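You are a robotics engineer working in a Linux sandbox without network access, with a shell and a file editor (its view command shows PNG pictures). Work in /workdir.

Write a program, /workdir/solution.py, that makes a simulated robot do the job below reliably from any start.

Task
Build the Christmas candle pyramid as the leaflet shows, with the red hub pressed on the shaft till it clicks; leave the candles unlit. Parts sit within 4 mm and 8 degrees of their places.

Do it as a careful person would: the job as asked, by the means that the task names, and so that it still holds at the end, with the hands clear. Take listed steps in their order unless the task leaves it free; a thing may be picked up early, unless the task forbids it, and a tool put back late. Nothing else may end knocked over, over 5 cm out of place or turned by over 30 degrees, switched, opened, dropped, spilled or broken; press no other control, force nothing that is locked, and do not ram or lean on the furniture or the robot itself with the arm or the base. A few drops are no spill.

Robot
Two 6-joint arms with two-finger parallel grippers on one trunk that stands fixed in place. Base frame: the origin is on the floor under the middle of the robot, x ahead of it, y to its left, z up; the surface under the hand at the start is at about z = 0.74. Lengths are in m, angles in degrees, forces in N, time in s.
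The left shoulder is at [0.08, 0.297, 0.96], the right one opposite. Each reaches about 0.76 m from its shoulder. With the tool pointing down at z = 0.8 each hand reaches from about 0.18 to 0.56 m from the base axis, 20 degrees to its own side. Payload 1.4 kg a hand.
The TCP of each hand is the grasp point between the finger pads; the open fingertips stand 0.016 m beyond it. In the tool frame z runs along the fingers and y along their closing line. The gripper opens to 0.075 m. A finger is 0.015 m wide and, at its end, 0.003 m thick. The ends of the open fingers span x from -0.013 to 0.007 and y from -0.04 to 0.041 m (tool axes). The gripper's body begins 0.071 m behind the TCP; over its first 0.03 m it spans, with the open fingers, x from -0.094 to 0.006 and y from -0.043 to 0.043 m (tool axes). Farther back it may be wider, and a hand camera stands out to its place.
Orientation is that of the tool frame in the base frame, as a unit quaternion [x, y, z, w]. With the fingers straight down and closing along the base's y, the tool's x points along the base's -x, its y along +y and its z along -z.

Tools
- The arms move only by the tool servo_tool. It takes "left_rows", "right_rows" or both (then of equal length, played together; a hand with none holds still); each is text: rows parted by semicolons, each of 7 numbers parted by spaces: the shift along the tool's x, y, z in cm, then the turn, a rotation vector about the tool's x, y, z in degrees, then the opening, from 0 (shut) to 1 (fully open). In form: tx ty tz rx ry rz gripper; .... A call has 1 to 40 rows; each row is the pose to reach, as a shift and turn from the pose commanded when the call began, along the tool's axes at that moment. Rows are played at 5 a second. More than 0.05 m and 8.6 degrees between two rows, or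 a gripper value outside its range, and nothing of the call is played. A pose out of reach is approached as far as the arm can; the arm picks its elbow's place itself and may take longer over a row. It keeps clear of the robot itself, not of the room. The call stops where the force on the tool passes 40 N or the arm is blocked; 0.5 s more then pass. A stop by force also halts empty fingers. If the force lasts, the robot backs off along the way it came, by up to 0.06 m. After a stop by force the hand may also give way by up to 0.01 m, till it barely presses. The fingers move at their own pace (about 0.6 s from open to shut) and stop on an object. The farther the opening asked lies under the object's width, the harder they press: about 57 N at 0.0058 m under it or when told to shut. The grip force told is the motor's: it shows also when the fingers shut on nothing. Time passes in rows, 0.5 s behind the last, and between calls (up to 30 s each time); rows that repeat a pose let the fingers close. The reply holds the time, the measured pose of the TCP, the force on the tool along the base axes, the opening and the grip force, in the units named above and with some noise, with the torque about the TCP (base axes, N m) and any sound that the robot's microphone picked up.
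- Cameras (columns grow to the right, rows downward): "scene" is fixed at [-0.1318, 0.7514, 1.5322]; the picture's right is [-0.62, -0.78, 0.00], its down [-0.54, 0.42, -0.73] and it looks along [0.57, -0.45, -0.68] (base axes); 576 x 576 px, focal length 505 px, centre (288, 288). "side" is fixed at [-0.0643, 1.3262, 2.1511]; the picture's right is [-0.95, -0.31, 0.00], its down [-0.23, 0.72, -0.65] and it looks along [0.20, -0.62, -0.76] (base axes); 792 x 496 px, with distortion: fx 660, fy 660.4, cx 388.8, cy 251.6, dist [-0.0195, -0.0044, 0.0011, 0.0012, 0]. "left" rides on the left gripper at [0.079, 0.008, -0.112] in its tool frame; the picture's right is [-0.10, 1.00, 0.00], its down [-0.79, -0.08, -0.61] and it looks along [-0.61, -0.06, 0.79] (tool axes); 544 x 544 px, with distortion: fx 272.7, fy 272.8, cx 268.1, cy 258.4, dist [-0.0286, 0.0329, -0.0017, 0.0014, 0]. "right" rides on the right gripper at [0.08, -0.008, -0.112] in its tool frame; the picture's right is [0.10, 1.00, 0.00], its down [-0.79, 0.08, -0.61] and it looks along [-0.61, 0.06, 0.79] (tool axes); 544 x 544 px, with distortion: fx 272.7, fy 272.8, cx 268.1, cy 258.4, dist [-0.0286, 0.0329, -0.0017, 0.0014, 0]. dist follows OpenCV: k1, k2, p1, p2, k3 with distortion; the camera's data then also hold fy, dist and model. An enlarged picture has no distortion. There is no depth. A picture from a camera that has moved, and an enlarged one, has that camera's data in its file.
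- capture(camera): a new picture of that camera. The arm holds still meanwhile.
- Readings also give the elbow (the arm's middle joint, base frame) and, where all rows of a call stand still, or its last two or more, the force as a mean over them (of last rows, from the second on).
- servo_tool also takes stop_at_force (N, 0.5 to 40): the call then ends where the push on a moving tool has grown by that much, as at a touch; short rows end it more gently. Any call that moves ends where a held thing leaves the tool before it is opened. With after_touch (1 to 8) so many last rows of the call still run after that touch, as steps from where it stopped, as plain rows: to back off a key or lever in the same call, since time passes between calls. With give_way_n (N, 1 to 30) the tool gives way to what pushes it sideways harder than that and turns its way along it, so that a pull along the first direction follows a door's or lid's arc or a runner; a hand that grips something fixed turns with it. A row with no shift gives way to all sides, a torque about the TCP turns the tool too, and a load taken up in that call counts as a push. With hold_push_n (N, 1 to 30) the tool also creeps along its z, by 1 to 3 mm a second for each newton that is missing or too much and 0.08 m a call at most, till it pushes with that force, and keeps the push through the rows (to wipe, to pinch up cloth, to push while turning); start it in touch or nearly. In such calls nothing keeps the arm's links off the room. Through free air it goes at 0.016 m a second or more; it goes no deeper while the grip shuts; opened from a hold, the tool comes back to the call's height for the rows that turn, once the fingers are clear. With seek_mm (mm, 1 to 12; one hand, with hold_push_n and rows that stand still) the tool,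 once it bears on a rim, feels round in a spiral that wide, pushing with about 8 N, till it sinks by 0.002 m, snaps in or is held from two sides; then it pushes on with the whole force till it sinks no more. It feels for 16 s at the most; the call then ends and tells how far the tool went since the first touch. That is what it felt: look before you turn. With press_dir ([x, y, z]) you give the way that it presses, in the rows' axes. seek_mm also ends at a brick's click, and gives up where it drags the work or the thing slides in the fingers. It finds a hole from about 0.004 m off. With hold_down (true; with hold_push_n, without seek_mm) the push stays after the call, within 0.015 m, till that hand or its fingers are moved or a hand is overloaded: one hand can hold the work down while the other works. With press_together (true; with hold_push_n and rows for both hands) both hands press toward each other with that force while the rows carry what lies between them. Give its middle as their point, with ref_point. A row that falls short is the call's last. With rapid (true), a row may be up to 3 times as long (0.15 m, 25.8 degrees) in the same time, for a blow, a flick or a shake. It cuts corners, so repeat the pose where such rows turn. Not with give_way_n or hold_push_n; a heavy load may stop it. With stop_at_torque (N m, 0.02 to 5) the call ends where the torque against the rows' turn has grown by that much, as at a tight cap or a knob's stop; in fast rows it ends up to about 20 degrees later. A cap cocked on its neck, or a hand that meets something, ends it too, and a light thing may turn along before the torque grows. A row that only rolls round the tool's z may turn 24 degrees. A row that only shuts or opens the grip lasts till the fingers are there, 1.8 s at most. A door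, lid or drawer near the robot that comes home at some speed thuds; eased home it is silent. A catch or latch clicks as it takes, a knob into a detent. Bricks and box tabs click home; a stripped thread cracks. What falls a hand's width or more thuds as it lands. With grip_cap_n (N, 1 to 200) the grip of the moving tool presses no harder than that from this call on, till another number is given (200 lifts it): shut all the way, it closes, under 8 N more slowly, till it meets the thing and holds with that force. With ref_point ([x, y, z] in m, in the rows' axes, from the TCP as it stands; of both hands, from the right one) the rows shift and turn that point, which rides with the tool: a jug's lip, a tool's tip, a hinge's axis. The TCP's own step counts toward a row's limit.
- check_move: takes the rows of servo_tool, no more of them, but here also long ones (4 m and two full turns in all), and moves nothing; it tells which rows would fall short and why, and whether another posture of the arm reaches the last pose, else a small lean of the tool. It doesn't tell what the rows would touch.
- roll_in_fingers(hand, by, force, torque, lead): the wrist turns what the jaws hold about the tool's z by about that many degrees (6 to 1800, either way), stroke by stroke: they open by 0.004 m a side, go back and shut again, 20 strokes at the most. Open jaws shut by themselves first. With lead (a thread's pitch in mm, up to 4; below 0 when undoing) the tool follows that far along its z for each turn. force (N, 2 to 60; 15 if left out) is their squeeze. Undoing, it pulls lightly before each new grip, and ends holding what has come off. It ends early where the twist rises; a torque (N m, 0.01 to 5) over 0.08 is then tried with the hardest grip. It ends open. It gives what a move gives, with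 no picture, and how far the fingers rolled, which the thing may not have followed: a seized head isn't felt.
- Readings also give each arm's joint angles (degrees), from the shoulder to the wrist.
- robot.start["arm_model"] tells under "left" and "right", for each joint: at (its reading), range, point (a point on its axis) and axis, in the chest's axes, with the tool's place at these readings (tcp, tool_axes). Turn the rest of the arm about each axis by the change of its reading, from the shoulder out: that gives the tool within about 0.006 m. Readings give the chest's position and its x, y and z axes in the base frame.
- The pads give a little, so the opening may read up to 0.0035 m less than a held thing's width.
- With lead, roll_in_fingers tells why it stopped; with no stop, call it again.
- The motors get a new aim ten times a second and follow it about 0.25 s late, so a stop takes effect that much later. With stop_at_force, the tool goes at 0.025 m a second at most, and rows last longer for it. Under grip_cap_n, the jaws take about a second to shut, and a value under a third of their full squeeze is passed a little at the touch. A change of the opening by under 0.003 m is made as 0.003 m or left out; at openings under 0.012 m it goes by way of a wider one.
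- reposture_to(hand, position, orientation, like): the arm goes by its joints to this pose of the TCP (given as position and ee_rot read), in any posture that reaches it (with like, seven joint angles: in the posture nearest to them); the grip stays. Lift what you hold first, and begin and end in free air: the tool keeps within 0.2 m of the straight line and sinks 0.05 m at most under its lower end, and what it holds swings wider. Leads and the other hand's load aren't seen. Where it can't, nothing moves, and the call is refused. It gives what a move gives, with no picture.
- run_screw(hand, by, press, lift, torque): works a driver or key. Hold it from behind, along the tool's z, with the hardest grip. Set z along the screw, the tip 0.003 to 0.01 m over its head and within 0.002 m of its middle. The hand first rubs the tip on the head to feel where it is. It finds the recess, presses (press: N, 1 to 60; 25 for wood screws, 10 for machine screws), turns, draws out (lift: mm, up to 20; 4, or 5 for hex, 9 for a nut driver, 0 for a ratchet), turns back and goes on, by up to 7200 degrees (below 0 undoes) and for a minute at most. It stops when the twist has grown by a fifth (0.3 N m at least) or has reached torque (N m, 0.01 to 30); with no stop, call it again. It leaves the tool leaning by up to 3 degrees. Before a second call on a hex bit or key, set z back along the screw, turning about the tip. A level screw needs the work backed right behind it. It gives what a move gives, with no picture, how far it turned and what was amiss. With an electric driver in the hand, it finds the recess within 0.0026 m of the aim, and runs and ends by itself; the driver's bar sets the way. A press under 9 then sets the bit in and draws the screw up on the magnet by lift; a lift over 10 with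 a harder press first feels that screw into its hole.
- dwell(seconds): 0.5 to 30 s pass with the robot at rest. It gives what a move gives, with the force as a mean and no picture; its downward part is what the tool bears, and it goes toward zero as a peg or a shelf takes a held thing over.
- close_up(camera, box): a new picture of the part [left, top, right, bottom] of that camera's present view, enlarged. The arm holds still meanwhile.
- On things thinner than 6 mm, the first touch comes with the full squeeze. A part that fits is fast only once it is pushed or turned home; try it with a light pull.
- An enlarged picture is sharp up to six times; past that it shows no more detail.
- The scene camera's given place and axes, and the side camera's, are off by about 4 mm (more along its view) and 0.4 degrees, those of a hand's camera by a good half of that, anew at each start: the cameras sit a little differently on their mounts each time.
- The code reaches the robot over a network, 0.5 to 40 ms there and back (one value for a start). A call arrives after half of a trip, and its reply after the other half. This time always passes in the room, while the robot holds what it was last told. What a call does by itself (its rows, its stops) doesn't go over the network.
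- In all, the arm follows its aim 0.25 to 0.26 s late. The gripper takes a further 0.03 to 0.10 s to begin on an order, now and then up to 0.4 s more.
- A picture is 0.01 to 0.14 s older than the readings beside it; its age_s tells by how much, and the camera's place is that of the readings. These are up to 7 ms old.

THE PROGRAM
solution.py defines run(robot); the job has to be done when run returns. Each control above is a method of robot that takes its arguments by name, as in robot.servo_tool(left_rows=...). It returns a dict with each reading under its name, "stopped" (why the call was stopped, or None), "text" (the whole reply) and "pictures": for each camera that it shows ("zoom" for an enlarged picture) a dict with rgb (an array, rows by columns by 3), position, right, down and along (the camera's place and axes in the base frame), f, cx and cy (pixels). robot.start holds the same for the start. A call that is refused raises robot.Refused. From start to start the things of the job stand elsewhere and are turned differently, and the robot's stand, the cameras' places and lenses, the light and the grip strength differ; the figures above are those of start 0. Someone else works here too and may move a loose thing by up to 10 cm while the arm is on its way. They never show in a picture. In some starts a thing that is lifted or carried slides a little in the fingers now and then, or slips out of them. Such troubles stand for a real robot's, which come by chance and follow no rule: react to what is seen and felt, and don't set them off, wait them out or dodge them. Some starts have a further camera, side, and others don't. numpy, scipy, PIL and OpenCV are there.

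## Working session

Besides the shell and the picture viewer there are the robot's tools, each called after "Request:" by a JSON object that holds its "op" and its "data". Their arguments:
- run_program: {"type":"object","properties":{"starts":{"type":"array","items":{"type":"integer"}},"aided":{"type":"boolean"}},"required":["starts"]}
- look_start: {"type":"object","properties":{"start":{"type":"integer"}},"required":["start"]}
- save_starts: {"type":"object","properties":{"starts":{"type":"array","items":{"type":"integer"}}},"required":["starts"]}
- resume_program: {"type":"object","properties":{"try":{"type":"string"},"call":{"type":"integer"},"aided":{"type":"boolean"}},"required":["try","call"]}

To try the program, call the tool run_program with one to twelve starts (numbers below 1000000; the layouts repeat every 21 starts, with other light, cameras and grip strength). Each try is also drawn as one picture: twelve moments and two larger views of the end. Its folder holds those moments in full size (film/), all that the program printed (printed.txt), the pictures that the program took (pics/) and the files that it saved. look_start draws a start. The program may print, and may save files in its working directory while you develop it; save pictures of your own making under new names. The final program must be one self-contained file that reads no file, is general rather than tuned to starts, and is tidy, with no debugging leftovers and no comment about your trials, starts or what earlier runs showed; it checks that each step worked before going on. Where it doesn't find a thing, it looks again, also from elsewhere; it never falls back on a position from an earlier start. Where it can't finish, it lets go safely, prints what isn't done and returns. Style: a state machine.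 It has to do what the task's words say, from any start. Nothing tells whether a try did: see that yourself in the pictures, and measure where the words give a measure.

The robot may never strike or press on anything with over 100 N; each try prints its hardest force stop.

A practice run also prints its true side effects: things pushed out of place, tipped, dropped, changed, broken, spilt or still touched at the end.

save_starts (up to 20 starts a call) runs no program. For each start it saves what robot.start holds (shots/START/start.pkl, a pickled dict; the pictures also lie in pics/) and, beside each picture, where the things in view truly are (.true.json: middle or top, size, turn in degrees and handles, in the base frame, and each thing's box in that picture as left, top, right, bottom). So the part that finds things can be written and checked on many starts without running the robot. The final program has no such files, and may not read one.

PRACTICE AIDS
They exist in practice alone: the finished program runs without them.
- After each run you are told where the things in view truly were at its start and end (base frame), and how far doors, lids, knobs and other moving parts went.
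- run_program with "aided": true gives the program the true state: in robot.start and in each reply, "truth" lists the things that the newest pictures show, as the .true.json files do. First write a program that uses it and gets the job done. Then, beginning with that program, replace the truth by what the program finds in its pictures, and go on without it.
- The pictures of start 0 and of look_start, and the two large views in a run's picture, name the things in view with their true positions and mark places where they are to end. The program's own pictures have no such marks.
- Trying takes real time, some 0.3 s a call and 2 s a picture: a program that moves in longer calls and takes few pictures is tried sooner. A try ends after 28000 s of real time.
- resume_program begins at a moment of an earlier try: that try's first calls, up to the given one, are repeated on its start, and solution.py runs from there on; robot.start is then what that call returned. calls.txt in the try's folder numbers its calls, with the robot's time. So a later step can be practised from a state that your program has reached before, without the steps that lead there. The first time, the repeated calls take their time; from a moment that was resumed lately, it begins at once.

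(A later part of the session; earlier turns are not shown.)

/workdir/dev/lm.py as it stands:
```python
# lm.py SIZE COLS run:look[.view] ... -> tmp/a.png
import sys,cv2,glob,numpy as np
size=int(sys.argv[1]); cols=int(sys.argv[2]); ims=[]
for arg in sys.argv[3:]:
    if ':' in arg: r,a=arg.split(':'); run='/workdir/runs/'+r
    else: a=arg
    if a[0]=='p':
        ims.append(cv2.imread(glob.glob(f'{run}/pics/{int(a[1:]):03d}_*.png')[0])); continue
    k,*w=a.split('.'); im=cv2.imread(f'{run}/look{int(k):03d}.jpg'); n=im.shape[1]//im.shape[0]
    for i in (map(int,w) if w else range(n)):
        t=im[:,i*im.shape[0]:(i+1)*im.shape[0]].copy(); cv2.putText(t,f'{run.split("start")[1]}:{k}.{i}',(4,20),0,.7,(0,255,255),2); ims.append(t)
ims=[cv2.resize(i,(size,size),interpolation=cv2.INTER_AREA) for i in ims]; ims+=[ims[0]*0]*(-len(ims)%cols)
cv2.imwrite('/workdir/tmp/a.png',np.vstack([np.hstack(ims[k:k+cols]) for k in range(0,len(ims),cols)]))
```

```bash
cd /workdir; cat src/a_geo.py src/b_shape.py src/c_parts.py
```

```text
import collections
import contextlib
import functools
import itertools
import math
import operator
import time

import cv2
import numpy as np
import scipy.fft
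from scipy.spatial.transform import Rotation

cv2.setNumThreads(1)

# ---------------------------------------------------------------------------------------------
# Geometry. Poses are 4x4 matrices, lengths are in metres, angles in radians.
# ---------------------------------------------------------------------------------------------

MM = 0.001
DEG = math.pi / 180
EX, EY, EZ = np.eye(3)


def vec(*values):
    return np.array(values, float)


def norm(v):
    return np.linalg.norm(v, axis=-1)


def unit(v):
    return v / np.maximum(norm(v), 1e-12)[..., None]


def wrap(angle, period=2 * math.pi):
    return (angle + period / 2) % period - period / 2


def rot(rotvec):
    return cv2.Rodrigues(np.asarray(rotvec, float))[0]


def rotvec(matrix):
    return Rotation.from_matrix(matrix).as_rotvec()


def rot_about(axis, angle):
    """Rotation matrices about the x, y or z axis (0, 1, 2), for any array of angles."""
    angle = np.asarray(angle, float)
    i, j = (axis + 1) % 3, (axis + 2) % 3
    out = np.zeros(angle.shape + (3, 3))
    out[..., axis, axis] = 1
    out[..., i, i] = out[..., j, j] = np.cos(angle)
    out[..., j, i] = np.sin(angle)
    out[..., i, j] = -np.sin(angle)
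    return out


def rx(angle):
    return rot_about(0, angle)


def ry(angle):
    return rot_about(1, angle)


def rz(angle):
    return rot_about(2, angle)


def rot_between(a, b):
    """The shortest rotation that takes the unit vector a to the unit vector b."""
    axis = np.cross(a, b)
    if norm(axis) < 1e-9 and a @ b < 0:
        axis = np.cross(a, EX if abs(a[0]) < 0.9 else EY) * 1e-9
    return rot(unit(axis) * math.atan2(norm(axis), a @ b))


def pose(position=(0, 0, 0), rotation=None):
    position = np.asarray(position, float)
    rotation = np.eye(3) if rotation is None else rotation
    out = np.zeros(np.broadcast_shapes(position.shape[:-1], rotation.shape[:-2]) + (4, 4))
    out[..., :3, :3] = rotation
    out[..., :3, 3] = position
    out[..., 3, 3] = 1
    return out


def inv(T):
    back = np.swapaxes(T[..., :3, :3], -1, -2)
    return pose(-(back @ T[..., :3, 3:])[..., 0], back)


def apply(T, points):
    """Points (n, 3) or one point, carried by one pose or by an array of poses."""
    points = np.asarray(points, float)
    if points.ndim == 1:
        return T[..., :3, :3] @ points + T[..., :3, 3]
    return points @ np.swapaxes(T[..., :3, :3], -1, -2) + T[..., None, :3, 3]


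def shifted(T, shift):
    return pose(shift) @ T


def turned(T, rotation, centre):
    return pose(centre - rotation @ centre, rotation) @ T


def nudged(T, step):
    """The pose shifted by step[:3] and turned about its own origin by step[3:], in the outer axes."""
    return pose(T[:3, 3] + step[:3], rot(step[3:]) @ T[:3, :3])


def gap(A, B):
    """The step that takes pose A to pose B."""
    return np.concatenate([B[:3, 3] - A[:3, 3], rotvec(B[:3, :3] @ A[:3, :3].T)])


def yaw_of(T):
    return math.atan2(T[1, 0] - T[0, 1], T[0, 0] + T[1, 1])


def polar(radius, angle, z=0.0):
    return vec(radius * math.cos(angle), radius * math.sin(angle), z)


# ---------------------------------------------------------------------------------------------
# Arm kinematics. The six angles are swing, shoulder, elbow, wrist pitch, wrist yaw and roll,
# all zero with the upper arm upright, the forearm ahead and the fingers pointing down.
# ---------------------------------------------------------------------------------------------

SHOULDER_AHEAD = 0.02
UPPER_ARM = 0.264
FOREARM = vec(0.245, 0, 0.06)
WRIST_DROP = 0.074
WRIST_TO_TCP = vec(0.044, 0, 0.1663)
FINGERS_DOWN = np.diag([-1.0, 1.0, -1.0])
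JOINT_LOW = vec(-148, -88, -88, -178, -88, -118) * DEG
JOINT_HIGH = vec(148, 118, 85, -2, 88, 118) * DEG


def arm_frames(root, q):
    """The joints' places (..., 6, 3), their axes (..., 6, 3) and the tool's pose."""
    q = np.asarray(q, float)
    swing = rz(q[..., 0])
    upper = swing @ ry(q[..., 1])
    fore = upper @ ry(q[..., 2])
    pitch = fore @ ry(q[..., 3])
    yaw = pitch @ rx(q[..., 4])
    tool = yaw @ rz(q[..., 5]) @ FINGERS_DOWN
    shoulder = root + swing[..., 0] * SHOULDER_AHEAD
    elbow = shoulder + upper[..., 2] * UPPER_ARM
    knuckle = elbow + fore @ FOREARM
    wrist = knuckle - pitch[..., 2] * WRIST_DROP
    points = np.stack([root + 0 * wrist, shoulder, elbow, knuckle, wrist, wrist], -2)
    axes = np.stack([swing[..., 2]] + [swing[..., 1]] * 3 + [pitch[..., 0], yaw[..., 2]], -2)
    return points, axes, pose(wrist + tool @ WRIST_TO_TCP, tool)


def arm_angles(root, T):
    """Joint angles for tool poses, and the room left to the nearest limit (below 0: out of reach)."""
    wrist = T[..., :3, 3] - T[..., :3, :3] @ WRIST_TO_TCP - root
    swing = np.arctan2(wrist[..., 1], wrist[..., 0])
    M = rz(-swing) @ T[..., :3, :3] @ FINGERS_DOWN
    pitch = np.arctan2(M[..., 0, 2], M[..., 2, 2])
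    yaw = -np.arcsin(np.clip(M[..., 1, 2], -1, 1))
    roll = np.arctan2(M[..., 1, 0], M[..., 1, 1])
    ahead = norm(wrist[..., :2]) - SHOULDER_AHEAD + WRIST_DROP * np.sin(pitch)
    up = wrist[..., 2] + WRIST_DROP * np.cos(pitch)
    fore = norm(FOREARM)
    cosine = (ahead ** 2 + up ** 2 - UPPER_ARM ** 2 - fore ** 2) / (2 * UPPER_ARM * fore)
    bend = np.arccos(np.clip(cosine, -1, 1))
    shoulder = np.arctan2(ahead, up) - np.arctan2(fore * np.sin(bend), UPPER_ARM + fore * np.cos(bend))
    elbow = bend - math.atan2(FOREARM[0], FOREARM[2])
    q = np.stack([swing, shoulder, elbow, wrap(pitch - shoulder - elbow + math.pi / 2) - math.pi / 2,
                  yaw, roll], -1)
    room = np.minimum(q - JOINT_LOW, JOINT_HIGH - q).min(-1)
    return q, np.minimum(room, (0.97 - cosine) * 2)


def tool_axes(heading, lean, spin=0.0):
    """Fingers down with the camera behind, leaned toward the heading and spun about their own axis."""
    return rz(heading) @ ry(-np.asarray(lean)) @ rz(spin) @ FINGERS_DOWN


# ---------------------------------------------------------------------------------------------
# Shapes: edges for matching against pictures, convex cells for hiding and clearance.
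# ---------------------------------------------------------------------------------------------

TEAK, PINE, RED, GREEN, WHITE, BLACK, TRAY, HOLE, BRASS, ORANGE = range(10)
CELL_FACES = 14
GOLDEN = 0.6180339887
FAR = 20 * MM
SPOKES = np.array(list(itertools.product((-1, -0.3, 0.3, 1), repeat=3)))


def ring(radius, count, start=0.0, centre=(0, 0)):
    angles = start + np.arange(count) * 2 * math.pi / count
    return np.stack([np.cos(angles), np.sin(angles)], 1) * radius + centre


def rectangle(x0, x1, y0, y1, bevel=0.0):
    if not bevel:
        return vec((x0, y0), (x1, y0), (x1, y1), (x0, y1))
    return vec((x0 + bevel, y0), (x1 - bevel, y0), (x1, y0 + bevel), (x1, y1 - bevel),
               (x1 - bevel, y1), (x0 + bevel, y1), (x0, y1 - bevel), (x0, y0 + bevel))


def with_z(outline, z):
    return np.column_stack([outline, np.full(len(outline), float(z))])


def midpoints(length, spacing):
    count = max(1, round(length / spacing))
    return (np.arange(count) + 0.5) / count


def thinned(points, grain):
    return points[np.unique(np.round(points / grain) @ (1, 1e4, 1e8), return_index=True)[1]]


class Shape:
    """Built in millimetres, kept in metres."""

    def __init__(self, spacing=1.0, grain=4.0, glossy=False):
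        self.spacing, self.grain, self.glossy, self.grid = spacing, grain, glossy, None
        self.edges, self.limbs, self.skin, self.spots = [], [], [], []
        self.planes, self.spheres, self.stuffs = [], [], []

    def edge(self, points, tangents, normal_a, normal_b, stuff_a, stuff_b=None):
        """Points where face a, to the tangent's left, meets face b. Without stuff_b: an outline only."""
        columns = [points * MM, tangents, normal_a, normal_b, [stuff_a], [-1 if stuff_b is None else stuff_b]]
        self.edges.append(np.hstack([np.broadcast_to(c, (len(points), np.shape(c)[-1])) for c in columns]))

    def line(self, start, end, *faces):
        self.edge(start + midpoints(norm(end - start), self.spacing)[:, None] * (end - start),
                  unit(end - start), *faces)

    def patch(self, a, b, c, d):
        """Covers the face between the lines ab and cd with skin points."""
        u, v = (np.linspace(0, 1, 2 + int(max(norm(p), norm(q)) / self.grain * 1.5))
                for p, q in ((b - a, d - c), (c - a, d - b)))
        near, far = a + u[:, None] * (b - a), c + u[:, None] * (d - c)
        self.skin.append((near + v[:, None, None] * (far - near)).reshape(-1, 3) * MM)

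    def cell(self, lower, upper, stuff):
        """A convex solid between two outlines that run anticlockwise; returns its faces' normals."""
        points = np.vstack([lower, upper])
        onward = np.roll(lower + upper, -1, 0) - lower - upper
        top = unit(np.cross(onward[0], onward[1]))
        normals = np.vstack([unit(np.cross(onward, upper - lower)), -top, top])
        planes = np.column_stack([normals, (points @ normals.T).max(0) * MM])
        self.planes.append(planes[np.arange(CELL_FACES) % len(planes)])
        centre = (points.min(0) + points.max(0)) / 2
        self.spheres.append(np.append(centre, norm(points - centre).max()) * MM)
        self.stuffs.append(stuff)
        return normals

    def loft(self, lower, upper, stuff=None, sharp=True, foot=True, lid=True):
        """A convex solid with its edges; one that is not sharp shows only its outline."""
        normals = self.cell(lower, upper, stuff)
        crease = stuff if sharp else None
        count = len(lower)
        for i in range(count):
            j = (i + 1) % count
            self.patch(lower[i], lower[j], upper[i], upper[j])
            if lid:
                self.patch(upper[i], upper[j], upper.mean(0), upper.mean(0))
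            if stuff is None:
                continue
            if lid:
                self.line(upper[i], upper[j], normals[-1], normals[i], stuff, crease)
            if foot:
                self.line(lower[i], lower[j], normals[i], normals[-2], stuff, crease)
            self.line(lower[j], upper[j], normals[i], normals[j], stuff, crease)
        return self

    def prism(self, outline, z0, z1, stuff=None, frame=np.eye(4), **style):
        return self.loft(apply(frame, with_z(outline, z0)), apply(frame, with_z(outline, z1)), stuff, **style)

    def box(self, x0, x1, y0, y1, z0, z1, stuff=None, **style):
        return self.prism(rectangle(x0, x1, y0, y1), z0, z1, stuff, **style)

    def mark(self, outline, z, inside, outside):
        """A hole's rim or an inlay on a face that looks up."""
        points = with_z(outline, z)
        for start, end in zip(points, np.roll(points, -1, 0)):
            self.line(start, end, EZ, EZ, inside, outside)
        return self.spot(points.mean(0), inside)

    def disc(self, centre, radius, z, inside, outside):
        count = max(16, round(2 * math.pi * radius / self.spacing))
        self.edge(with_z(ring(radius, count, 0, centre), z), with_z(ring(1, count, math.pi / 2), 0),
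                  EZ, EZ, inside, outside)
        return self.spot(vec(*centre, z), inside) if inside == HOLE else self

    def spot(self, point, stuff):
        """A small patch of colour that tells which way the shape is turned."""
        self.spots.append((point * MM, stuff))
        return self

    def lathe(self, profile, stuff, creases=()):
        """A turned solid about z. The profile holds (radius, z) from the foot up; creases index it."""
        profile = np.array(profile, float)
        profile = np.vstack([(0, profile[0, 1]), profile, (0, profile[-1, 1])])
        steps = np.diff(profile, axis=0)
        normals = unit(np.column_stack([steps[:, 1], -steps[:, 0]]))
        for k, (start, step, normal) in enumerate(zip(profile, steps, normals)):
            if step[1] > 0:
                along = start + midpoints(norm(step), self.spacing)[:, None] * step
                self.limbs.append(np.column_stack([along * MM, np.tile([*normal, stuff], (len(along), 1))]))
                end = start + step
                self.cell(with_z(ring(start[0], 12), start[1]), with_z(ring(end[0], 12), end[1]), stuff)
            for radius, z in start + np.linspace(0, 1, 1 + int(norm(step) / 4), endpoint=False)[:, None] * step:
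                self.skin.append(with_z(ring(radius, 3 + int(radius * 1.5), z), z) * MM)
            bulge = k and steps[k - 1, 0] * step[1] - steps[k - 1, 1] * step[0] > 0
            if bulge or k - 1 in creases:
                count = max(12, round(2 * math.pi * start[0] / self.spacing))
                above, below = (with_z(ring(n[0], count), n[1]) for n in (normal, normals[k - 1]))
                self.edge(with_z(ring(start[0], count), start[1]), with_z(ring(1, count, math.pi / 2), 0),
                          above, below, stuff, stuff if k - 1 in creases else None)
        return self

    def done(self, symmetry=1):
        self.symmetry = symmetry
        self.edges = np.vstack(self.edges or [np.zeros((0, 14))])
        self.limbs = np.vstack(self.limbs or [np.zeros((0, 5))])
        self.planes, self.spheres = np.array(self.planes), np.array(self.spheres)
        skin = np.vstack(self.skin)
        self.corners = skin[np.unique((skin @ SPOKES.T).argmax(0))]
        self.skin = np.vstack([thinned(skin, self.grain * MM), self.corners])
        self.flat = self.stuffs[0] == PINE and not len(self.limbs)
        self.centre = (self.skin.min(0) + self.skin.max(0)) / 2
        self.radius = norm(self.skin - self.centre).max()
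        return self

    def outline(self, eye):
        """What shows from eye: points, tangents, the stuff to the left and right (-1: open), and a lottery."""
        point, tangent, a, b = (self.edges[:, k:k + 3] for k in (0, 3, 6, 9))
        stuff_a, stuff_b = self.edges[:, 12], self.edges[:, 13]
        sight = unit(eye - point)
        face_a, face_b = (a * sight).sum(1), (b * sight).sum(1)
        only_a, only_b = (face_a > 0) & (face_b <= 0), (face_b > 0) & (face_a <= 0)
        both = (face_a > 0) & (face_b > 0) & (stuff_b >= 0)
        keep = np.flatnonzero(only_a | only_b | both)
        flip = only_b[keep] | (both & (face_a < 0.06) & (face_b > face_a))[keep]
        own = np.where(flip & (stuff_b[keep] >= 0), stuff_b[keep], stuff_a[keep])
        other = np.where((both & (np.minimum(face_a, face_b) > 0.06))[keep], stuff_b[keep], -1)
        found = [(point[keep], tangent[keep] * np.where(flip, -1, 1)[:, None], own, other, keep)]
        radius, z, out, up, stuff = self.limbs.T
        cosine = (out * radius + up * (z - eye[2])) / (out * max(math.hypot(*eye[:2]), 1e-9))
        keep = np.flatnonzero(np.abs(cosine) < 1)
        for side in (1, -1):
            angle = math.atan2(eye[1], eye[0]) + side * np.arccos(cosine[keep])
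            way = np.column_stack([np.cos(angle), np.sin(angle)])
            found.append((np.column_stack([way * radius[keep, None], z[keep]]),
                          side * np.column_stack([-way * up[keep, None], out[keep]]),
                          stuff[keep], np.full(len(keep), -1), keep))
        point, tangent, own, other, index = (np.concatenate(column) for column in zip(*found))
        return point, tangent, own.astype(int), other.astype(int), index * GOLDEN % 1

    def mirrors(self, eye):
        """Whether it is glossy and seen end-on from close by, so that its sides take the colours around them."""
        return self.glossy and norm(eye - self.centre) < 0.19 and abs(unit(eye - self.centre)[2]) > 0.85

    def hides(self, eye, points, margin):
        """Which points lie behind the solid, grown by margin, as seen from eye."""
        rays = points - eye
        length = norm(rays)
        rays = rays / length[:, None]
        centres = self.spheres[:, :3] - eye
        along = rays @ centres.T
        reach = self.spheres[:, 3] + max(margin, 0) * 1.7
        i, k = np.nonzero(((centres ** 2).sum(1) - along ** 2 < reach ** 2) & (along - reach < length[:, None]))
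        planes = self.planes[k]
        rate = np.einsum('pfd,pd->pf', planes[..., :3], rays[i])
        cross = (planes[..., 3] + margin - planes[..., :3] @ eye) / np.where(np.abs(rate) < 1e-9, 1e-9, rate)
        enter = np.where(rate <= -1e-9, cross, 0).max(1, initial=0)
        leave = np.where(rate > -1e-9, cross, np.inf).min(1, initial=np.inf)
        hidden = np.zeros(len(points), bool)
        hidden[i[(enter < leave) & (enter < length[i] - 4 * max(margin, 0))]] = True
        return hidden

    def distance(self, points):
        """How far points lie outside the solid (below 0: inside), up to FAR, read from a grid."""
        if self.grid is None:
            self.step = max(1.0 * MM, np.prod(np.ptp(self.skin, axis=0) + 2 * FAR) ** (1 / 3) / 100)
            self.corner = np.float32(self.skin.min(0) - FAR - self.step)
            axes = [np.arange(low, high + FAR + 2 * self.step, self.step, dtype=np.float32)
                    for low, high in zip(self.corner, self.skin.max(0))]
            self.grid = np.full([len(axis) for axis in axes], FAR, np.float32)
            for planes, sphere in zip(np.float32(self.planes), self.spheres):
                window = tuple(slice(*np.searchsorted(axis, (c - sphere[3] - FAR, c + sphere[3] + FAR)))
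                               for axis, c in zip(axes, sphere))
                x, y, z = np.ix_(*(axis[part] for axis, part in zip(axes, window)))
                depth = functools.reduce(np.maximum, (a * x + b * y + (c * z - d) for a, b, c, d in planes))
                self.grid[window] = np.minimum(self.grid[window], depth)
            self.grid[[0, -1]] = self.grid[:, [0, -1]] = self.grid[:, :, [0, -1]] = FAR
        index = ((points - self.corner) * np.float32(1 / self.step) + np.float32(0.5)).astype(np.int32)
        return self.grid.take(np.ravel_multi_index(np.moveaxis(index, -1, 0), self.grid.shape, mode='clip'))


# ---------------------------------------------------------------------------------------------
# The kit. The world frame is the tray's: origin on its top, x away from the robot, y to the left.
# ---------------------------------------------------------------------------------------------

TABLE_EDGE = -265 * MM
PADS = vec(-3, 0, 6) * MM


def tray_shape():
    """The board with its racks for pillars, candles, figures and paddles."""
    s = Shape(2.5, 4.5).box(-212, 129.6, -380, 380, -9, 0, TRAY, foot=False)
    s.box(-102, -74, -290, -124, 0, 12, TRAY).box(-176, -148, -215, -39, 0, 12, TRAY).box(-178, -146, -16, 128, 0, 10, TRAY)
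    for y in (0, 56, 112):
        s.disc((-162, y), 3.5, 10, HOLE, TRAY)
    for x in (-140.1, -4.1):
        s.box(x - 12.9, x + 12.7, 153, 337, 0, 20, TRAY).box(x + 44.2, x + 49.8, 153, 337, 0, 19.8, TRAY)
        for y in (170, 245, 320):
            s.mark(rectangle(x - 6.1, x + 6.1, y - 3.9, y + 3.9), 20, HOLE, TRAY)
    return s.done()


def base_shape():
    s = Shape(1.5, 5).prism(ring(102.7 / math.cos(math.pi / 8), 8, math.pi / 8), 0, 18, TEAK)
    for centre in ring(73.5, 4, math.pi / 4):
        s.disc(centre, 4.6, 18, HOLE, TEAK)
    for centre in ring(85, 4):
        s.disc(centre, 7.4, 18, HOLE, BRASS).disc(centre, 15, 18, BRASS, TEAK)
    return s.disc((0, 0), 4.2, 18, HOLE, BRASS).disc((0, 0), 8, 18, BRASS, TEAK).done(4)


def cross_shape():
    s = Shape()
    for k in range(2):
        s.prism(rectangle(-85.2, 85.2, -10.7, 10.7, 5.5), 0, 9, TEAK, pose(rotation=rz((k + 0.5) * math.pi / 2)))
    for centre in ring(73.5, 4, math.pi / 4):
        s.disc(centre, 5, 9, HOLE, TEAK)
    s.lathe([(17, 0), (17, 9), (13.7, 11.5), (13.7, 22.5), (12.2, 24)], TEAK)
    return s.disc((0, 0), 4.9, 24, HOLE, TEAK).done(4)


def turntable_shape():
    s = Shape().lathe([(55.9, 13.9), (55.9, 23.05)], WHITE, creases=(1,))
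    s.lathe([(2.5, 0), (3.7, 2), (3.7, 13.9)], PINE)
    s.lathe([(4, 23.05), (4, 163), (3, 164), (2.5, 164), (2.5, 177.6), (1.3, 180)], PINE)
    for centre in ring(35, 3, math.pi):
        s.disc(centre, 3.4, 23.05, HOLE, WHITE)
    return s.done(3)


def hub_shape():
    s = Shape().lathe([(27, 0), (28.9, 2), (28.9, 20)], RED, creases=(2,))
    s.lathe([(7, 20), (5, 24), (8, 31), (6.2, 36.6), (4.2, 38)], RED)
    for k in range(6):
        s.mark(rectangle(13.2, 24.8, -3.7, 3.7) @ rz(k * math.pi / 3)[:2, :2].T, 20, HOLE, RED)
    return s.done(6)


def pillar_shape():
    half = [(8, 10), (8, 24.3), (5.6, 28.5), (7.6, 33.3), (5.6, 38.5), (7.5, 48.5)]
    return Shape().lathe([(2.6, 0), (4, 1.8), (4, 10)] + half + [(r, 136 - z) for r, z in half[::-1]]
                         + [(4, 126), (4, 135), (2.5, 137)], PINE).done()


def candle_shape():
    return Shape(glossy=True).lathe([(5.8, 0), (7, 1.5), (7, 66), (1.3, 74)], RED).done()


def tree_shape():
    s = Shape().lathe([(1.8, 0), (3, 1.2), (3, 7), (9, 7), (9, 10), (4.5, 10), (4.5, 15)], PINE)
    return s.lathe([(15, 15), (15, 23.6), (10.5, 28), (12, 28), (12, 36.7), (7.7, 41), (9, 41), (9, 49.7), (5, 54),
                    (6, 54), (0.7, 67)], GREEN).done()


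def snowman_shape():
    """It faces along x."""
    s = Shape().lathe([(1.8, 0), (3, 1.2), (3, 7)], PINE)
    s.lathe([(8.6, 7), (11.9, 10.8), (13.7, 15), (14, 19.2), (13.2, 23.5), (11, 27.7), (8.6, 30.2)], WHITE)
    s.lathe([(9.2, 30.2), (9.2, 32.6)], RED).lathe([(8, 32.6), (9.5, 35.4), (10, 38.4), (9.4, 41.7), (7.6, 45)], WHITE)
    for radius, angle, z in ((14.6, 0, 19), (13.5, 0, 24.5), (10, 21, 42), (10, -21, 42)):
        s.spot(polar(radius, angle * DEG, z), HOLE)
    for radius in (11, 12, 13, 14):
        s.spot(vec(radius, 0, 38.5), ORANGE)
    return s.lathe([(11, 45), (11, 47.4), (7, 47.4), (7, 59)], BLACK).done()


def paddle_shape():
    """Origin at the middle of the tenon's end; x along the stem, z up."""
    along = pose((0, 0, 0), vec((0, 0, 1), (1, 0, 0), (0, 1, 0)))
    s = Shape().prism(rectangle(-5, 5, 13, 23.7, 0.7), -5.1, 56.7, PINE, along, sharp=False)
    s.box(-5.1, 5.1, -3.1, 3.1, 0, 13, PINE, sharp=False)
    half = vec((52.3, 9), (96, 21.8), (99.5, 21.4), (102.4, 19.4), (106.8, 12.8), (110.7, 4.7))
    s.prism(np.vstack([half * (1, -1), half[::-1]]), -1, 1, PINE, pose((0, 0, 18.3), rx(30.5 * DEG)), sharp=False)
    return s.done()


def finger_shape(side):
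    """The finger on the tool's +y or -y side, measured from its pad."""
    s = Shape(1.5)
    cuts = [with_z(rectangle(back, 6, *sorted((side * inner, side * outer))), z) for z, back, inner, outer in
            ((14.5, -6.4, 0, 2.7), (-12, -30, 0.9, 7.1), (-50, -64, 2.7, 23.2), (-63.5, -97, 2.7, 24.5))]
    for upper, lower in zip(cuts, cuts[1:]):
        s.loft(lower, upper, BLACK, sharp=False, foot=False, lid=upper is cuts[0])
    s.box(-97, 7, *sorted((side * -8, side * 25)), -72, -63.5)
    return s.done()


def palm_shape():
    """The gripper's body and motor."""
    s = Shape(grain=7).box(-95, 7, -44, 44, -92, -64).box(-95, -70, -16, 16, -112, -92)
    return s.prism(ring(30, 12, 0, (-44, 0)), -196, -92).done()


def camera_shape():
    """The hand camera on its stalk, in the tool's axes but from the lens."""
    s = Shape().box(-98, 0, -6, 6, -18, -6)
    return s.box(-12, 12, -14, 14, -26, -3, frame=pose(rotation=ry(-38 * DEG))).done()
```

```bash
cd /workdir; cat src/f_arm.py; cat dev/calls.py
```

```text
# ---------------------------------------------------------------------------------------------
# An arm. Its readings are off by some millimetres and degrees, so a Kalman filter learns from
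# the hand camera where it stands, and each joint's offset, sag and play.
# ---------------------------------------------------------------------------------------------

FULL_OPENING = 75 * MM
KIT_GUESS = vec(0.53, 0.11, 0.749)
STAND, OFFSET, SAG, PLAY, STRAY, DRIFT = (slice(a, b) for a, b in
                                          ((0, 6), (6, 12), (12, 18), (18, 24), (24, 30), (30, 33)))
ARM_DOUBT = np.concatenate([vec(20, 20, 6) * MM, vec(0.6, 0.8, 2.5) * DEG, vec(0.5, 1.5, 1.5, 2.5, 2.5, 2.5) * DEG,
                            vec(0, 0.15, 0.2, 0.8, 1.0, 0.5) * DEG, vec(0.07, 0.02, 0.02, 0.04, 0.06, 0.06) * DEG,
                            vec(0.06, 0.05, 0.08, 0.12, 0.15, 0.15) * DEG, vec(0.6, 0.6, 0.6) * MM])
SLACK = vec(0.13, 0.1, 0.1, 0.1, 0.1, 0.1) * DEG
STIFFNESS = vec(120, 120, 120, 11, 11, 11)
FRICTION_LAG = vec(0.03, 0.03, 0.1, 0.25, 0.18, 0.18) * DEG
LINK_RADII = vec(42, 45, 48, 42, 40, 40, 40, 46, 41) * MM
LINK_MARGINS = vec(9, 9, 15, 24, 24, 22, 15, 8, 8) * MM


class Blocked(Exception):
    """A move ended before its goal."""


class Stopped(Blocked):
    """The robot has ended a move, and has given both arms new aims that it doesn't tell."""


class Short(Stopped):
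    """The robot has found a pose out of its reach."""


class NoWay(Blocked):
    """A move was not begun, as it would not have been safe."""


def link_balls(root, q):
    """Centres of the balls of LINK_RADII that cover the arm from its shoulder to its wrist."""
    points, axes, _ = arm_frames(root, q)
    shoulder, elbow, knuckle, wrist = (points[..., k, :] for k in (1, 2, 3, 4))
    fore = rz(q[..., 0]) @ ry(q[..., 1] + q[..., 2])
    return np.stack([(shoulder + elbow) / 2, (shoulder + 3 * elbow) / 4, elbow]
                    + [elbow + fore @ (FOREARM * (share, 0, 0.95)) for share in (0.2, 0.4, 0.6, 0.8)]
                    + [knuckle, wrist + axes[..., 4, :] * 0.068], -2)


class Arm:
    """news is the latest of the robot's replies. The place that it gives for the camera differs from
    that of the TCP by a warp of some millimetres; the first is nearer the truth, but rows go by the second.
    Each time that the robot finds it too near the other arm, its shyness grows."""

    def __init__(self, robot, side, news):
        self.robot, self.side, self.news, self.warp = robot, side, news, np.zeros(3)
        self.root = vec(0.06, 0.3 if side == 'left' else -0.3, 0.96)
        self.anchor = pose(self.root - KIT_GUESS)
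        self.state, self.covariance = np.zeros(len(ARM_DOUBT)), np.diag(ARM_DOUBT ** 2)
        self.state[PLAY][0] = SLACK[0]
        self.command = self.read_pose(robot.start)
        self.reading = arm_angles(self.root, self.command)[0]
        self.play, self.shyness = np.zeros(6), 0.0
        self.mount = inv(self.command) @ camera_pose(robot.start['pictures'][side])
        self.lens = robot.start['pictures'][side]
        self.hand = Frame(pose(), None, palm_shape())
        self.camera = Frame(self.mount, self.hand)
        self.stalk = Frame(pose(self.mount[:3, 3]), self.hand, camera_shape())
        self.fingers = [Frame(pose(), self.hand, finger_shape(sign)) for sign in (1, -1)]
        for frame in self.solids():
            frame.blur = 1.5 * MM
        self.grip, self.held, self.gain, self.strain, self.droop, self.clicks = 1.0, None, None, 0.0, np.zeros(3), 0
        self.take_in(robot.start)

    def solids(self):
        return [self.hand, self.stalk] + self.fingers

    def load(self):
        return self.held and (self.held.shape, self.held.local)

    def read_pose(self, reply):
        return pose(reply[self.side + '_position'], Rotation.from_quat(reply[self.side + '_ee_rot']).as_matrix())

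    # ----- from readings to the world and back

    def footing(self, state=None):
        state = self.state if state is None else state
        return shifted(nudged(self.anchor, state[STAND]), state[DRIFT])

    @property
    def stand(self):
        """The robot's base frame."""
        return self.footing() @ pose(-self.root)

    def errors(self, q, play, state):
        points, axes, T = arm_frames(np.zeros(3), q)
        weights = ((points[..., 2, :], 4, 1), (points[..., 3, :], 7, 2), (apply(T, (-0.035, 0, -0.11)), 9, 5))
        torque = sum((np.cross(at[..., None, :] - points, -EZ * weight) * axes).sum(-1) * (np.arange(6) <= last)
                     for at, weight, last in weights)
        return state[OFFSET] + state[STRAY] + state[SAG] * torque - state[PLAY] * play

    def true_pose(self, state):
        q = self.reading + self.errors(self.reading, self.play, state)
        return self.footing(state) @ arm_frames(np.zeros(3), q)[2]

    def angles(self, T):
        """The true joint angles for hand poses, and the room that is left to the joints' limits."""
        q, room = arm_angles(np.zeros(3), inv(self.footing()) @ T)
        told = q - self.state[OFFSET]
        return q, np.minimum(room, np.minimum(told - JOINT_LOW, JOINT_HIGH - told).min(-1))

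    def pose_at(self, q):
        return self.footing() @ arm_frames(np.zeros(3), q)[2]

    def balls_at(self, q):
        return apply(self.footing(), link_balls(np.zeros(3), q))

    @property
    def q(self):
        return self.angles(self.hand.T)[0]

    def moved_to(self, reading):
        step = reading - self.reading
        self.reading, self.play = reading, np.clip(self.play + step / SLACK, -1, 1)
        keep = np.ones(len(self.state))
        keep[STRAY] = np.exp(-np.abs(step) / (4 * DEG) - norm(step) / (40 * DEG))
        keep[DRIFT] = math.exp(-norm(step) / (25 * DEG))
        self.state = self.state * keep
        self.covariance = self.covariance * np.outer(keep, keep) + np.diag((1 - keep ** 2) * ARM_DOUBT ** 2)
        self.hand.local = self.true_pose(self.state)

    def take_in(self, reply):
        self.news.update(reply)
        self.moved_to(arm_angles(self.root - self.warp, self.read_pose(reply))[0])
        self.width = reply[self.side + '_gripper_width']
        self.force = self.stand[:3, :3] @ reply[self.side + '_contact_force']
        for finger, sign in zip(self.fingers, (1, -1)):
            finger.local = pose((0, sign * self.width / 2, 0))

    def doubt(self):
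        """The covariance of the hand's pose. Under strain the arm bends by more than it reads."""
        self.expected = self.true_pose(self.state)
        self.slopes = np.column_stack([gap(self.expected, self.true_pose(self.state + step)) / 1e-5
                                       for step in np.eye(len(self.state)) * 1e-5])
        self.before = self.slopes @ self.covariance @ self.slopes.T + spread(0.15, 0.03) + spread(3, 0.6) * self.strain ** 2
        return self.before

    def forget(self):
        """The tray is loose, and a knock may have shifted it."""
        self.covariance[STAND, STAND] += spread((4, 4, 0), (0, 0, 0.6))

    def learn(self, covariance):
        """Takes in a fit that began with doubt() and has left the hand with this covariance."""
        gain = self.covariance @ self.slopes.T @ np.linalg.inv(self.before)
        self.state = self.state + gain @ gap(self.expected, self.hand.local)
        self.covariance = self.covariance - gain @ (self.before - covariance) @ gain.T

    # ----- moving

    def send(self, readings):
        """Plays poses, given as the joint readings that they should bring, in calls of 40 rows."""
        poses = arm_frames(self.root - self.warp, np.array(readings))[2]
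        for first in range(0, len(poses), 40):
            part = poses[first:first + 40]
            steps = inv(self.command) @ part
            rows = np.column_stack([steps[:, :3, 3] * 100, rotvec(steps[:, :3, :3]) / DEG, np.full(len(steps), self.grip)])
            text = ';'.join(' '.join('%.4f' % value for value in row) for row in rows)
            reply = self.robot.servo_tool(**{self.side + '_rows': text})
            self.command = part[-1]
            self.take_in(reply)
            self.clicks += any(sound in str(reply.get('heard')) for sound in ('snap', 'click'))
            if reply.get('heard'): log('   SOUND', reply['heard'])  # dev
            if reply['stopped'] or 'out of reach' in reply['text']:
                self.command = self.read_pose(reply)
                self.shyness += 6 * MM * ('other arm' in reply['text'])
                raise Stopped(reply['stopped']) if reply['stopped'] else Short('the arm has fallen short')

    def settle(self):
        """Gives the arm a known aim: the pose that it reads."""
        reply = self.robot.dwell(seconds=0.5)
        position, orientation, like = (list(map(float, reply[self.side + name])) for name in ('_position', '_ee_rot', '_joint angles'))
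        with contextlib.suppress(self.robot.Refused):
            after = self.robot.reposture_to(hand=self.side, position=position, orientation=orientation, like=like)
            log('   settle', self.side, gap(self.command, self.read_pose(reply)) / vec(MM, MM, MM, DEG, DEG, DEG), gap(self.read_pose(reply), self.read_pose(after)) / vec(MM, MM, MM, DEG, DEG, DEG), after['time_s'] - reply['time_s'], after['stopped'])
            self.command = self.read_pose(reply)
            self.take_in(after)

    def aim(self):
        return arm_angles(self.root - self.warp, self.command)[0]

    def lead(self, q, force):
        """How far the joints have to be told beyond a posture for the hand to push with a force there."""
        points, axes, T = arm_frames(np.zeros(3), q)
        return (axes * np.cross(T[:3, 3] - points, self.footing()[:3, :3].T @ force)).sum(1) / STIFFNESS

    def follow(self, waypoints, speeds, force=np.zeros(3)):
        """Goes through true joint angles, each at its speed in metres a row, leading the friction.
        No joint is told beyond its limit, as the robot would then change its aim without a word."""
        readings, last, play = [self.aim()], self.q, self.play
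        for q, speed in zip(waypoints, np.broadcast_to(speeds, len(waypoints))):
            play = np.clip(play + (q - last) / SLACK, -1, 1)
            self.due = q - self.errors(q, play, self.state)
            goal = np.clip(self.due + FRICTION_LAG * play + self.lead(q, force), JOINT_LOW + 0.4 * DEG, JOINT_HIGH - 0.4 * DEG)
            start, last = readings[-1], q
            for count in range(1, 400):
                stretch = start + (goal - start) * np.linspace(0, 1, count + 1)[:, None]
                poses = arm_frames(self.root, stretch)[2]
                steps = inv(poses[:-1]) @ poses[1:]
                if max(norm(steps[:, :3, 3]).max() / speed, norm(rotvec(steps[:, :3, :3])).max() / (7.5 * DEG)) <= 1:
                    break
            readings += list(stretch[1:])
        self.send(readings[1:])

    def shortfall(self):
        """By its own readings, how far the hand has stopped from where it was last sent."""
        now, due = self.pose_at(np.array([self.reading, self.due]))
        return due[:3, 3] - now[:3, 3]

    def reach(self, poses):
        """Joint angles for poses that lie no nearer to the joints' limits than is safe, or than the present one."""
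        q, room = self.angles(np.array(poses))
        if room.min() < min(-0.03, self.angles(self.hand.T)[1] - 0.01):
            raise NoWay('out of reach')
        return q

    def line(self, T):
        """Joint angles along the straight way to a pose."""
        step = gap(self.hand.T, T)
        count = 1 + int(max(norm(step[:3]) / (20 * MM), norm(step[3:]) / (7 * DEG)))
        return self.reach([nudged(self.hand.T, step * (k + 1) / count) for k in range(count)])

    def glide(self, T, speed):
        self.follow(self.line(T), speed)

    def creep(self, poses, push=0.0):
        """Goes slowly through poses that lie close together, allowing for the droop, and pushes down."""
        self.follow(self.reach(shifted(np.array(poses), self.droop)), 4 * MM, -EZ * push)

    def hover(self, T):
        """Creeps to a pose in free air and learns how far the soft joints let the hand droop there."""
        for _ in range(3):
            self.creep(self.pose_at(self.line(T)))
            miss = self.shortfall() - self.droop
            log('      hover', miss * 1000, 'droop', self.droop * 1000, 'warp', self.warp * 1000)
            self.droop = np.clip(self.droop + 0.4 * miss, -2.5 * MM, 2.5 * MM)
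            if not 1.6 * MM < norm(miss * (1, 1, 0.6)) < 6 * MM:
                break

        self.grip = float(np.clip(opening / FULL_OPENING, 0, 1))
        self.send([self.aim()] * 2)

    # ----- pictures

    def snap(self, spot=None, radius=None):
        """A picture from the hand, or an enlarged one of what lies within radius of a spot."""
        if spot is None:
            picture = self.robot.capture(camera=self.side)['pictures'][self.side]
        else:
            whole = View(self.lens, self.camera)
            pixel, depth = whole.pixels(spot)
            half = int(np.clip(radius * whole.focal[0] / depth, whole.size[0] / 12 + 1, whole.size.min() / 2 - 1))
            left, top = (int(v) for v in np.clip(whole.distorted(pixel) - half, 0, whole.size - 2 * half))
            box = [left, top, left + 2 * half, top + 2 * half]
            picture = self.robot.close_up(camera=self.side, box=box)['pictures']['zoom']
        seen = camera_pose(picture) @ inv(self.mount)
        self.warp = (seen - self.read_pose(self.news))[:3, 3]
        self.moved_to(arm_angles(self.root, seen)[0])
        return View(picture, self.camera, self.gain)
# calls.py RUN a b : the calls' rows and replies
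from base import *
import glob
d=sorted(glob.glob(f'/workdir/runs/{sys.argv[1]}'))[0]; a,b=int(sys.argv[2]),int(sys.argv[3])
np.set_printoptions(precision=1,suppress=True,linewidth=170)
for e in load(d):
    if e['name']!='note' and a<=e['n']<=b:
        r=e['r']; s=next((k[:-5] for k in e['kw'] if k.endswith('_rows')),None)
        if s: print(e['n'],s,len(e['kw'][s+'_rows'].split(';')),'rows t',r['time_s'],'pos',np.array(r[s+'_position'])*1000,'F',np.array(r[s+'_contact_force']),'w',r[s+'_gripper_width'],r['stopped'] or '',{k:v for k,v in e['kw'].items() if not k.endswith('_rows')} or '')
        else: print(e['n'],e['name'],'pic',e['pic'])
        if len(sys.argv)>4 and s: print(r['text'])
```

```bash
cd /workdir; sed -n 650,660p runs/041_start149/calls.txt | cut -c1-260; echo; sed -n 680,688p runs/041_start150/calls.txt | cut -c1-260; echo; sed -n 775,783p runs/041_start159/calls.txt | cut -c1-260
```

```text
650 705.1 s servo_tool
651 706.0 s servo_tool
652 706.0 s capture
653 706.1 s close_up
654 707.3 s servo_tool
655 708.9 s servo_tool
656 710.5 s dwell
657 712.2 s servo_tool
658 713.3 s dwell
659 714.0 s reposture_to
660 718.2 s servo_tool

680 784.1 s capture
681 784.2 s close_up
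682 785.2 s servo_tool
683 785.2 s capture
684 785.3 s close_up
685 786.5 s servo_tool
686 787.6 s servo_tool
687 789.2 s dwell
688 790.9 s servo_tool

775 817.5 s close_up
776 818.3 s servo_tool
777 818.3 s capture
778 818.4 s close_up
779 819.3 s servo_tool
780 820.8 s dwell
781 822.0 s servo_tool
782 823.7 s servo_tool
783 824.7 s dwell
```

```bash
cd /workdir/dev; python3 calls.py 041_start149 650 657 x | cut -c1-600; echo; python3 calls.py 041_start150 682 688 | cut -c1-200; echo; python3 calls.py 041_start159 773 783 | cut -c1-260; python3 lm.py 420 3 041_start149:149 041_start150:161 041_start159:175 && ls -la ../tmp/a.png
```

```text
650 left 1 rows t 705.1 pos [ 386.2 -280.2  800. ] F [-4.2  8.1  0.8] w 0.0317  
time_s: 705.1
left_position: [0.3862, -0.2802, 0.8]
left_ee_rot: [0.409, 0.81, -0.172, 0.383]
left_contact_force: [-4.2, 8.1, 0.8]
left_wrist_torque: [-0.05, -0.03, 0.04]
left_gripper_width: 0.0317
left_grip_force: 0.1
left_joint angles: [62.5, 70.1, 0.0, 47.4, 13.4, 98.8, 5.0]
left_elbow: [0.184, 0.062, 1.0499]
right_position: [0.2447, -0.3866, 1.0195]
right_ee_rot: [0.0, 0.997, -0.016, 0.077]
right_contact_force: [1.4, 0.2, -0.7]
right_wrist_torque: [0.01, -0.01, 0.06]
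right_gripper_width: 0.0239
right_grip_force: 0.1
right_joint angles: [-21.8, -13.4, 0.0, 106.6, 77.9, 88.5, -21.6]
right_elbow: [0.022, -0.2851, 1.217]
left joints allow a turn about the tool's z of: [120.0, -110.0]
chest position: [0.0001, 0.0001, 0.96]
chest axes: [[1.0, 0.0, 0.0], [0.0, 1.0, 0.0], [0.0, 0.0, 1.0]]
651 left 1 rows t 706.0 pos [ 385.4 -278.1  795.4] F [-1.9  2.  -0.3] w 0.0317  
time_s: 706.0
left_position: [0.3854, -0.2781, 0.7954]
left_ee_rot: [0.409, 0.812, -0.171, 0.381]
left_contact_force: [-1.9, 2.0, -0.3]
left_wrist_torque: [0.01, -0.01, 0.01]
left_gripper_width: 0.0317
left_grip_force: 0.1
left_joint angles: [62.5, 70.1, 0.0, 48.5, 12.7, 98.8, 5.1]
left_elbow: [0.184, 0.062, 1.0499]
right_position: [0.2447, -0.3866, 1.0195]
right_ee_rot: [0.0, 0.997, -0.016, 0.078]
right_contact_force: [0.2, -0.1, -1.1]
right_wrist_torque: [0.0, -0.05, 0.02]
right_gripper_width: 0.0239
right_grip_force: 0.1
right_joint angles: [-21.8, -13.4, 0.0, 106.6, 77.9, 88.5, -21.6]
right_elbow: [0.022, -0.2851, 1.217]
left joints allow a turn about the tool's z of: [120.0, -110.0]
chest position: [0.0001, 0.0001, 0.96]
chest axes: [[1.0, 0.0, 0.0], [0.0, 1.0, 0.0], [0.0, 0.0, 1.0]]
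652 capture pic 386
653 close_up pic 387
654 left 2 rows t 707.3 pos [ 384.9 -278.6  795.9] F [-1.3  2.8 -0.8] w 0.0249  
time_s: 707.3
left_position: [0.3849, -0.2786, 0.7959]
left_ee_rot: [0.409, 0.811, -0.172, 0.381]
left_contact_force: [-1.3, 2.8, -0.8]
left_mean force: [-1.34, 2.25, -0.27]
left_wrist_torque: [-0.01, -0.03, 0.01]
left_gripper_width: 0.0249
left_grip_force: 59.6
left_joint angles: [62.5, 70.0, 0.0, 48.4, 12.7, 98.8, 5.1]
left_elbow: [0.184, 0.062, 1.0499]
right_position: [0.2447, -0.3866, 1.0195]
right_ee_rot: [0.0, 0.997, -0.016, 0.078]
right_contact_force: [-0.6, 0.9, 0.0]
right_mean force: [0.76, 0.18, -0.84]
right_wrist_torque: [0.0, -0.04, -0.02]
right_gripper_width: 0.0239
right_grip_force: 0.1
right_joint angles: [-21.8, -13.4, 0.0, 106.6, 77.9, 88.5, -21.6]
right_elbow: [0.022, -0.2851, 1.217]
left joints allow a turn about the tool's z of: [120.0, -110.0]
chest position: [0.0001, 0.0001, 0.96]
chest axes: [[1.0, 0.0, 0.0], [0.0, 1.0, 0.0], [0.0, 0.0, 1.0]]
655 left 2 rows t 708.9 pos [ 385.1 -278.5  795.5] F [ 0.7 -1.4 -0.8] w 0.0319  
time_s: 708.9
left_position: [0.3851, -0.2785, 0.7955]
left_ee_rot: [0.407, 0.811, -0.172, 0.382]
left_contact_force: [0.7, -1.4, -0.8]
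left_mean force: [0.85, -1.83, -0.87]
left_wrist_torque: [-0.01, -0.01, 0.0]
left_gripper_width: 0.0319
left_grip_force: 0.1
left_joint angles: [62.5, 69.9, 0.0, 48.8, 12.3, 98.7, 5.2]
left_elbow: [0.1839, 0.0621, 1.0511]
right_position: [0.2447, -0.3863, 1.0193]
right_ee_rot: [0.0, 0.997, -0.016, 0.078]
right_contact_force: [0.6, -0.2, 0.0]
right_mean force: [0.59, 0.2, -0.64]
right_wrist_torque: [0.0, -0.02, 0.03]
right_gripper_width: 0.0239
right_grip_force: 0.0
right_joint angles: [-21.8, -13.4, 0.0, 106.5, 77.9, 88.5, -21.6]
right_elbow: [0.022, -0.2851, 1.217]
left joints allow a turn about the tool's z of: [120.0, -110.0]
chest position: [0.0001, 0.0001, 0.96]
chest axes: [[1.0, 0.0, 0.0], [0.0, 1.0, 0.0], [0.0, 0.0, 1.0]]
656 dwell pic 387
657 left 6 rows t 712.2 pos [ 367.2 -258.5  816.1] F [ 4.3 -8.  -2. ] w 0.0319  
time_s: 712.2
left_position: [0.3672, -0.2585, 0.8161]
left_ee_rot: [0.408, 0.812, -0.173, 0.379]
left_contact_force: [4.3, -8.0, -2.0]
left_wrist_torque: [0.09, 0.1, -0.03]
left_gripper_width: 0.0319
left_grip_force: 0.0
left_joint angles: [63.2, 60.2, 0.0, 63.1, 8.2, 99.1, 5.7]
left_elbow: [0.1721, 0.078, 1.0911]
right_position: [0.2447, -0.3863, 1.0193]
right_ee_rot: [0.0, 0.997, -0.016, 0.078]
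right_contact_force: [1.2, 0.5, -0.1]
right_wrist_torque: [0.01, 0.01, 0.03]
right_gripper_width: 0.0239
right_grip_force: 0.1
right_joint angles: [-21.8, -13.4, 0.0, 106.5, 77.9, 88.5, -21.6]
right_elbow: [0.022, -0.2851, 1.217]
left joints allow a turn about the tool's z of: [120.0, -110.0]
chest position: [0.0001, 0.0001, 0.96]
chest axes: [[1.0, 0.0, 0.0], [0.0, 1.0, 0.0], [0.0, 0.0, 1.0]]

682 left 1 rows t 785.2 pos [ 489.4 -111.7  781.1] F [ 7.9 -5.1  0.7] w 0.0318  
683 capture pic 403
684 close_up pic 404
685 left 2 rows t 786.5 pos [ 489.3 -112.5  782.9] F [ 3.3 -2.8 -0.9] w 0.0249  
686 left 2 rows t 787.6 pos [ 489.6 -112.3  783. ] F [-1.3 -0.1 -1.5] w 0.0319  
687 dwell pic 404
688 left 6 rows t 790.9 pos [481.5 -92.8 808.8] F [ 6.1 -5.2 -0.7] w 0.0319  

773 left 3 rows t 817.5 pos [601.9 503.2 774.3] F [-6.1 -3.   1.8] w 0.0279  
774 capture pic 468
775 close_up pic 469
776 left 1 rows t 818.3 pos [601.4 505.3 774. ] F [-5.8 -1.7  1.7] w 0.0279  
777 capture pic 470
778 close_up pic 471
779 left 2 rows t 819.3 pos [603.3 506.7 777.8] F [-5.4 -1.1  0.4] w 0.0168 stopped in row 1 (left hand): the force on the tool passed its limit at 40 N (the readings are from after the stop); the commanded pose is now the measured one 
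780 dwell pic 471
781 left 2 rows t 822.0 pos [603.4 507.  777.9] F [-3.1 -0.9  0.9] w 0.0208  
782 left 6 rows t 823.7 pos [583.4 488.2 800. ] F [ 6.2  1.5 -2.8] w 0.0208  
783 dwell pic 471
-rw-r--r-- 1 agent agent 1309420 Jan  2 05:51 ../tmp/a.png
```

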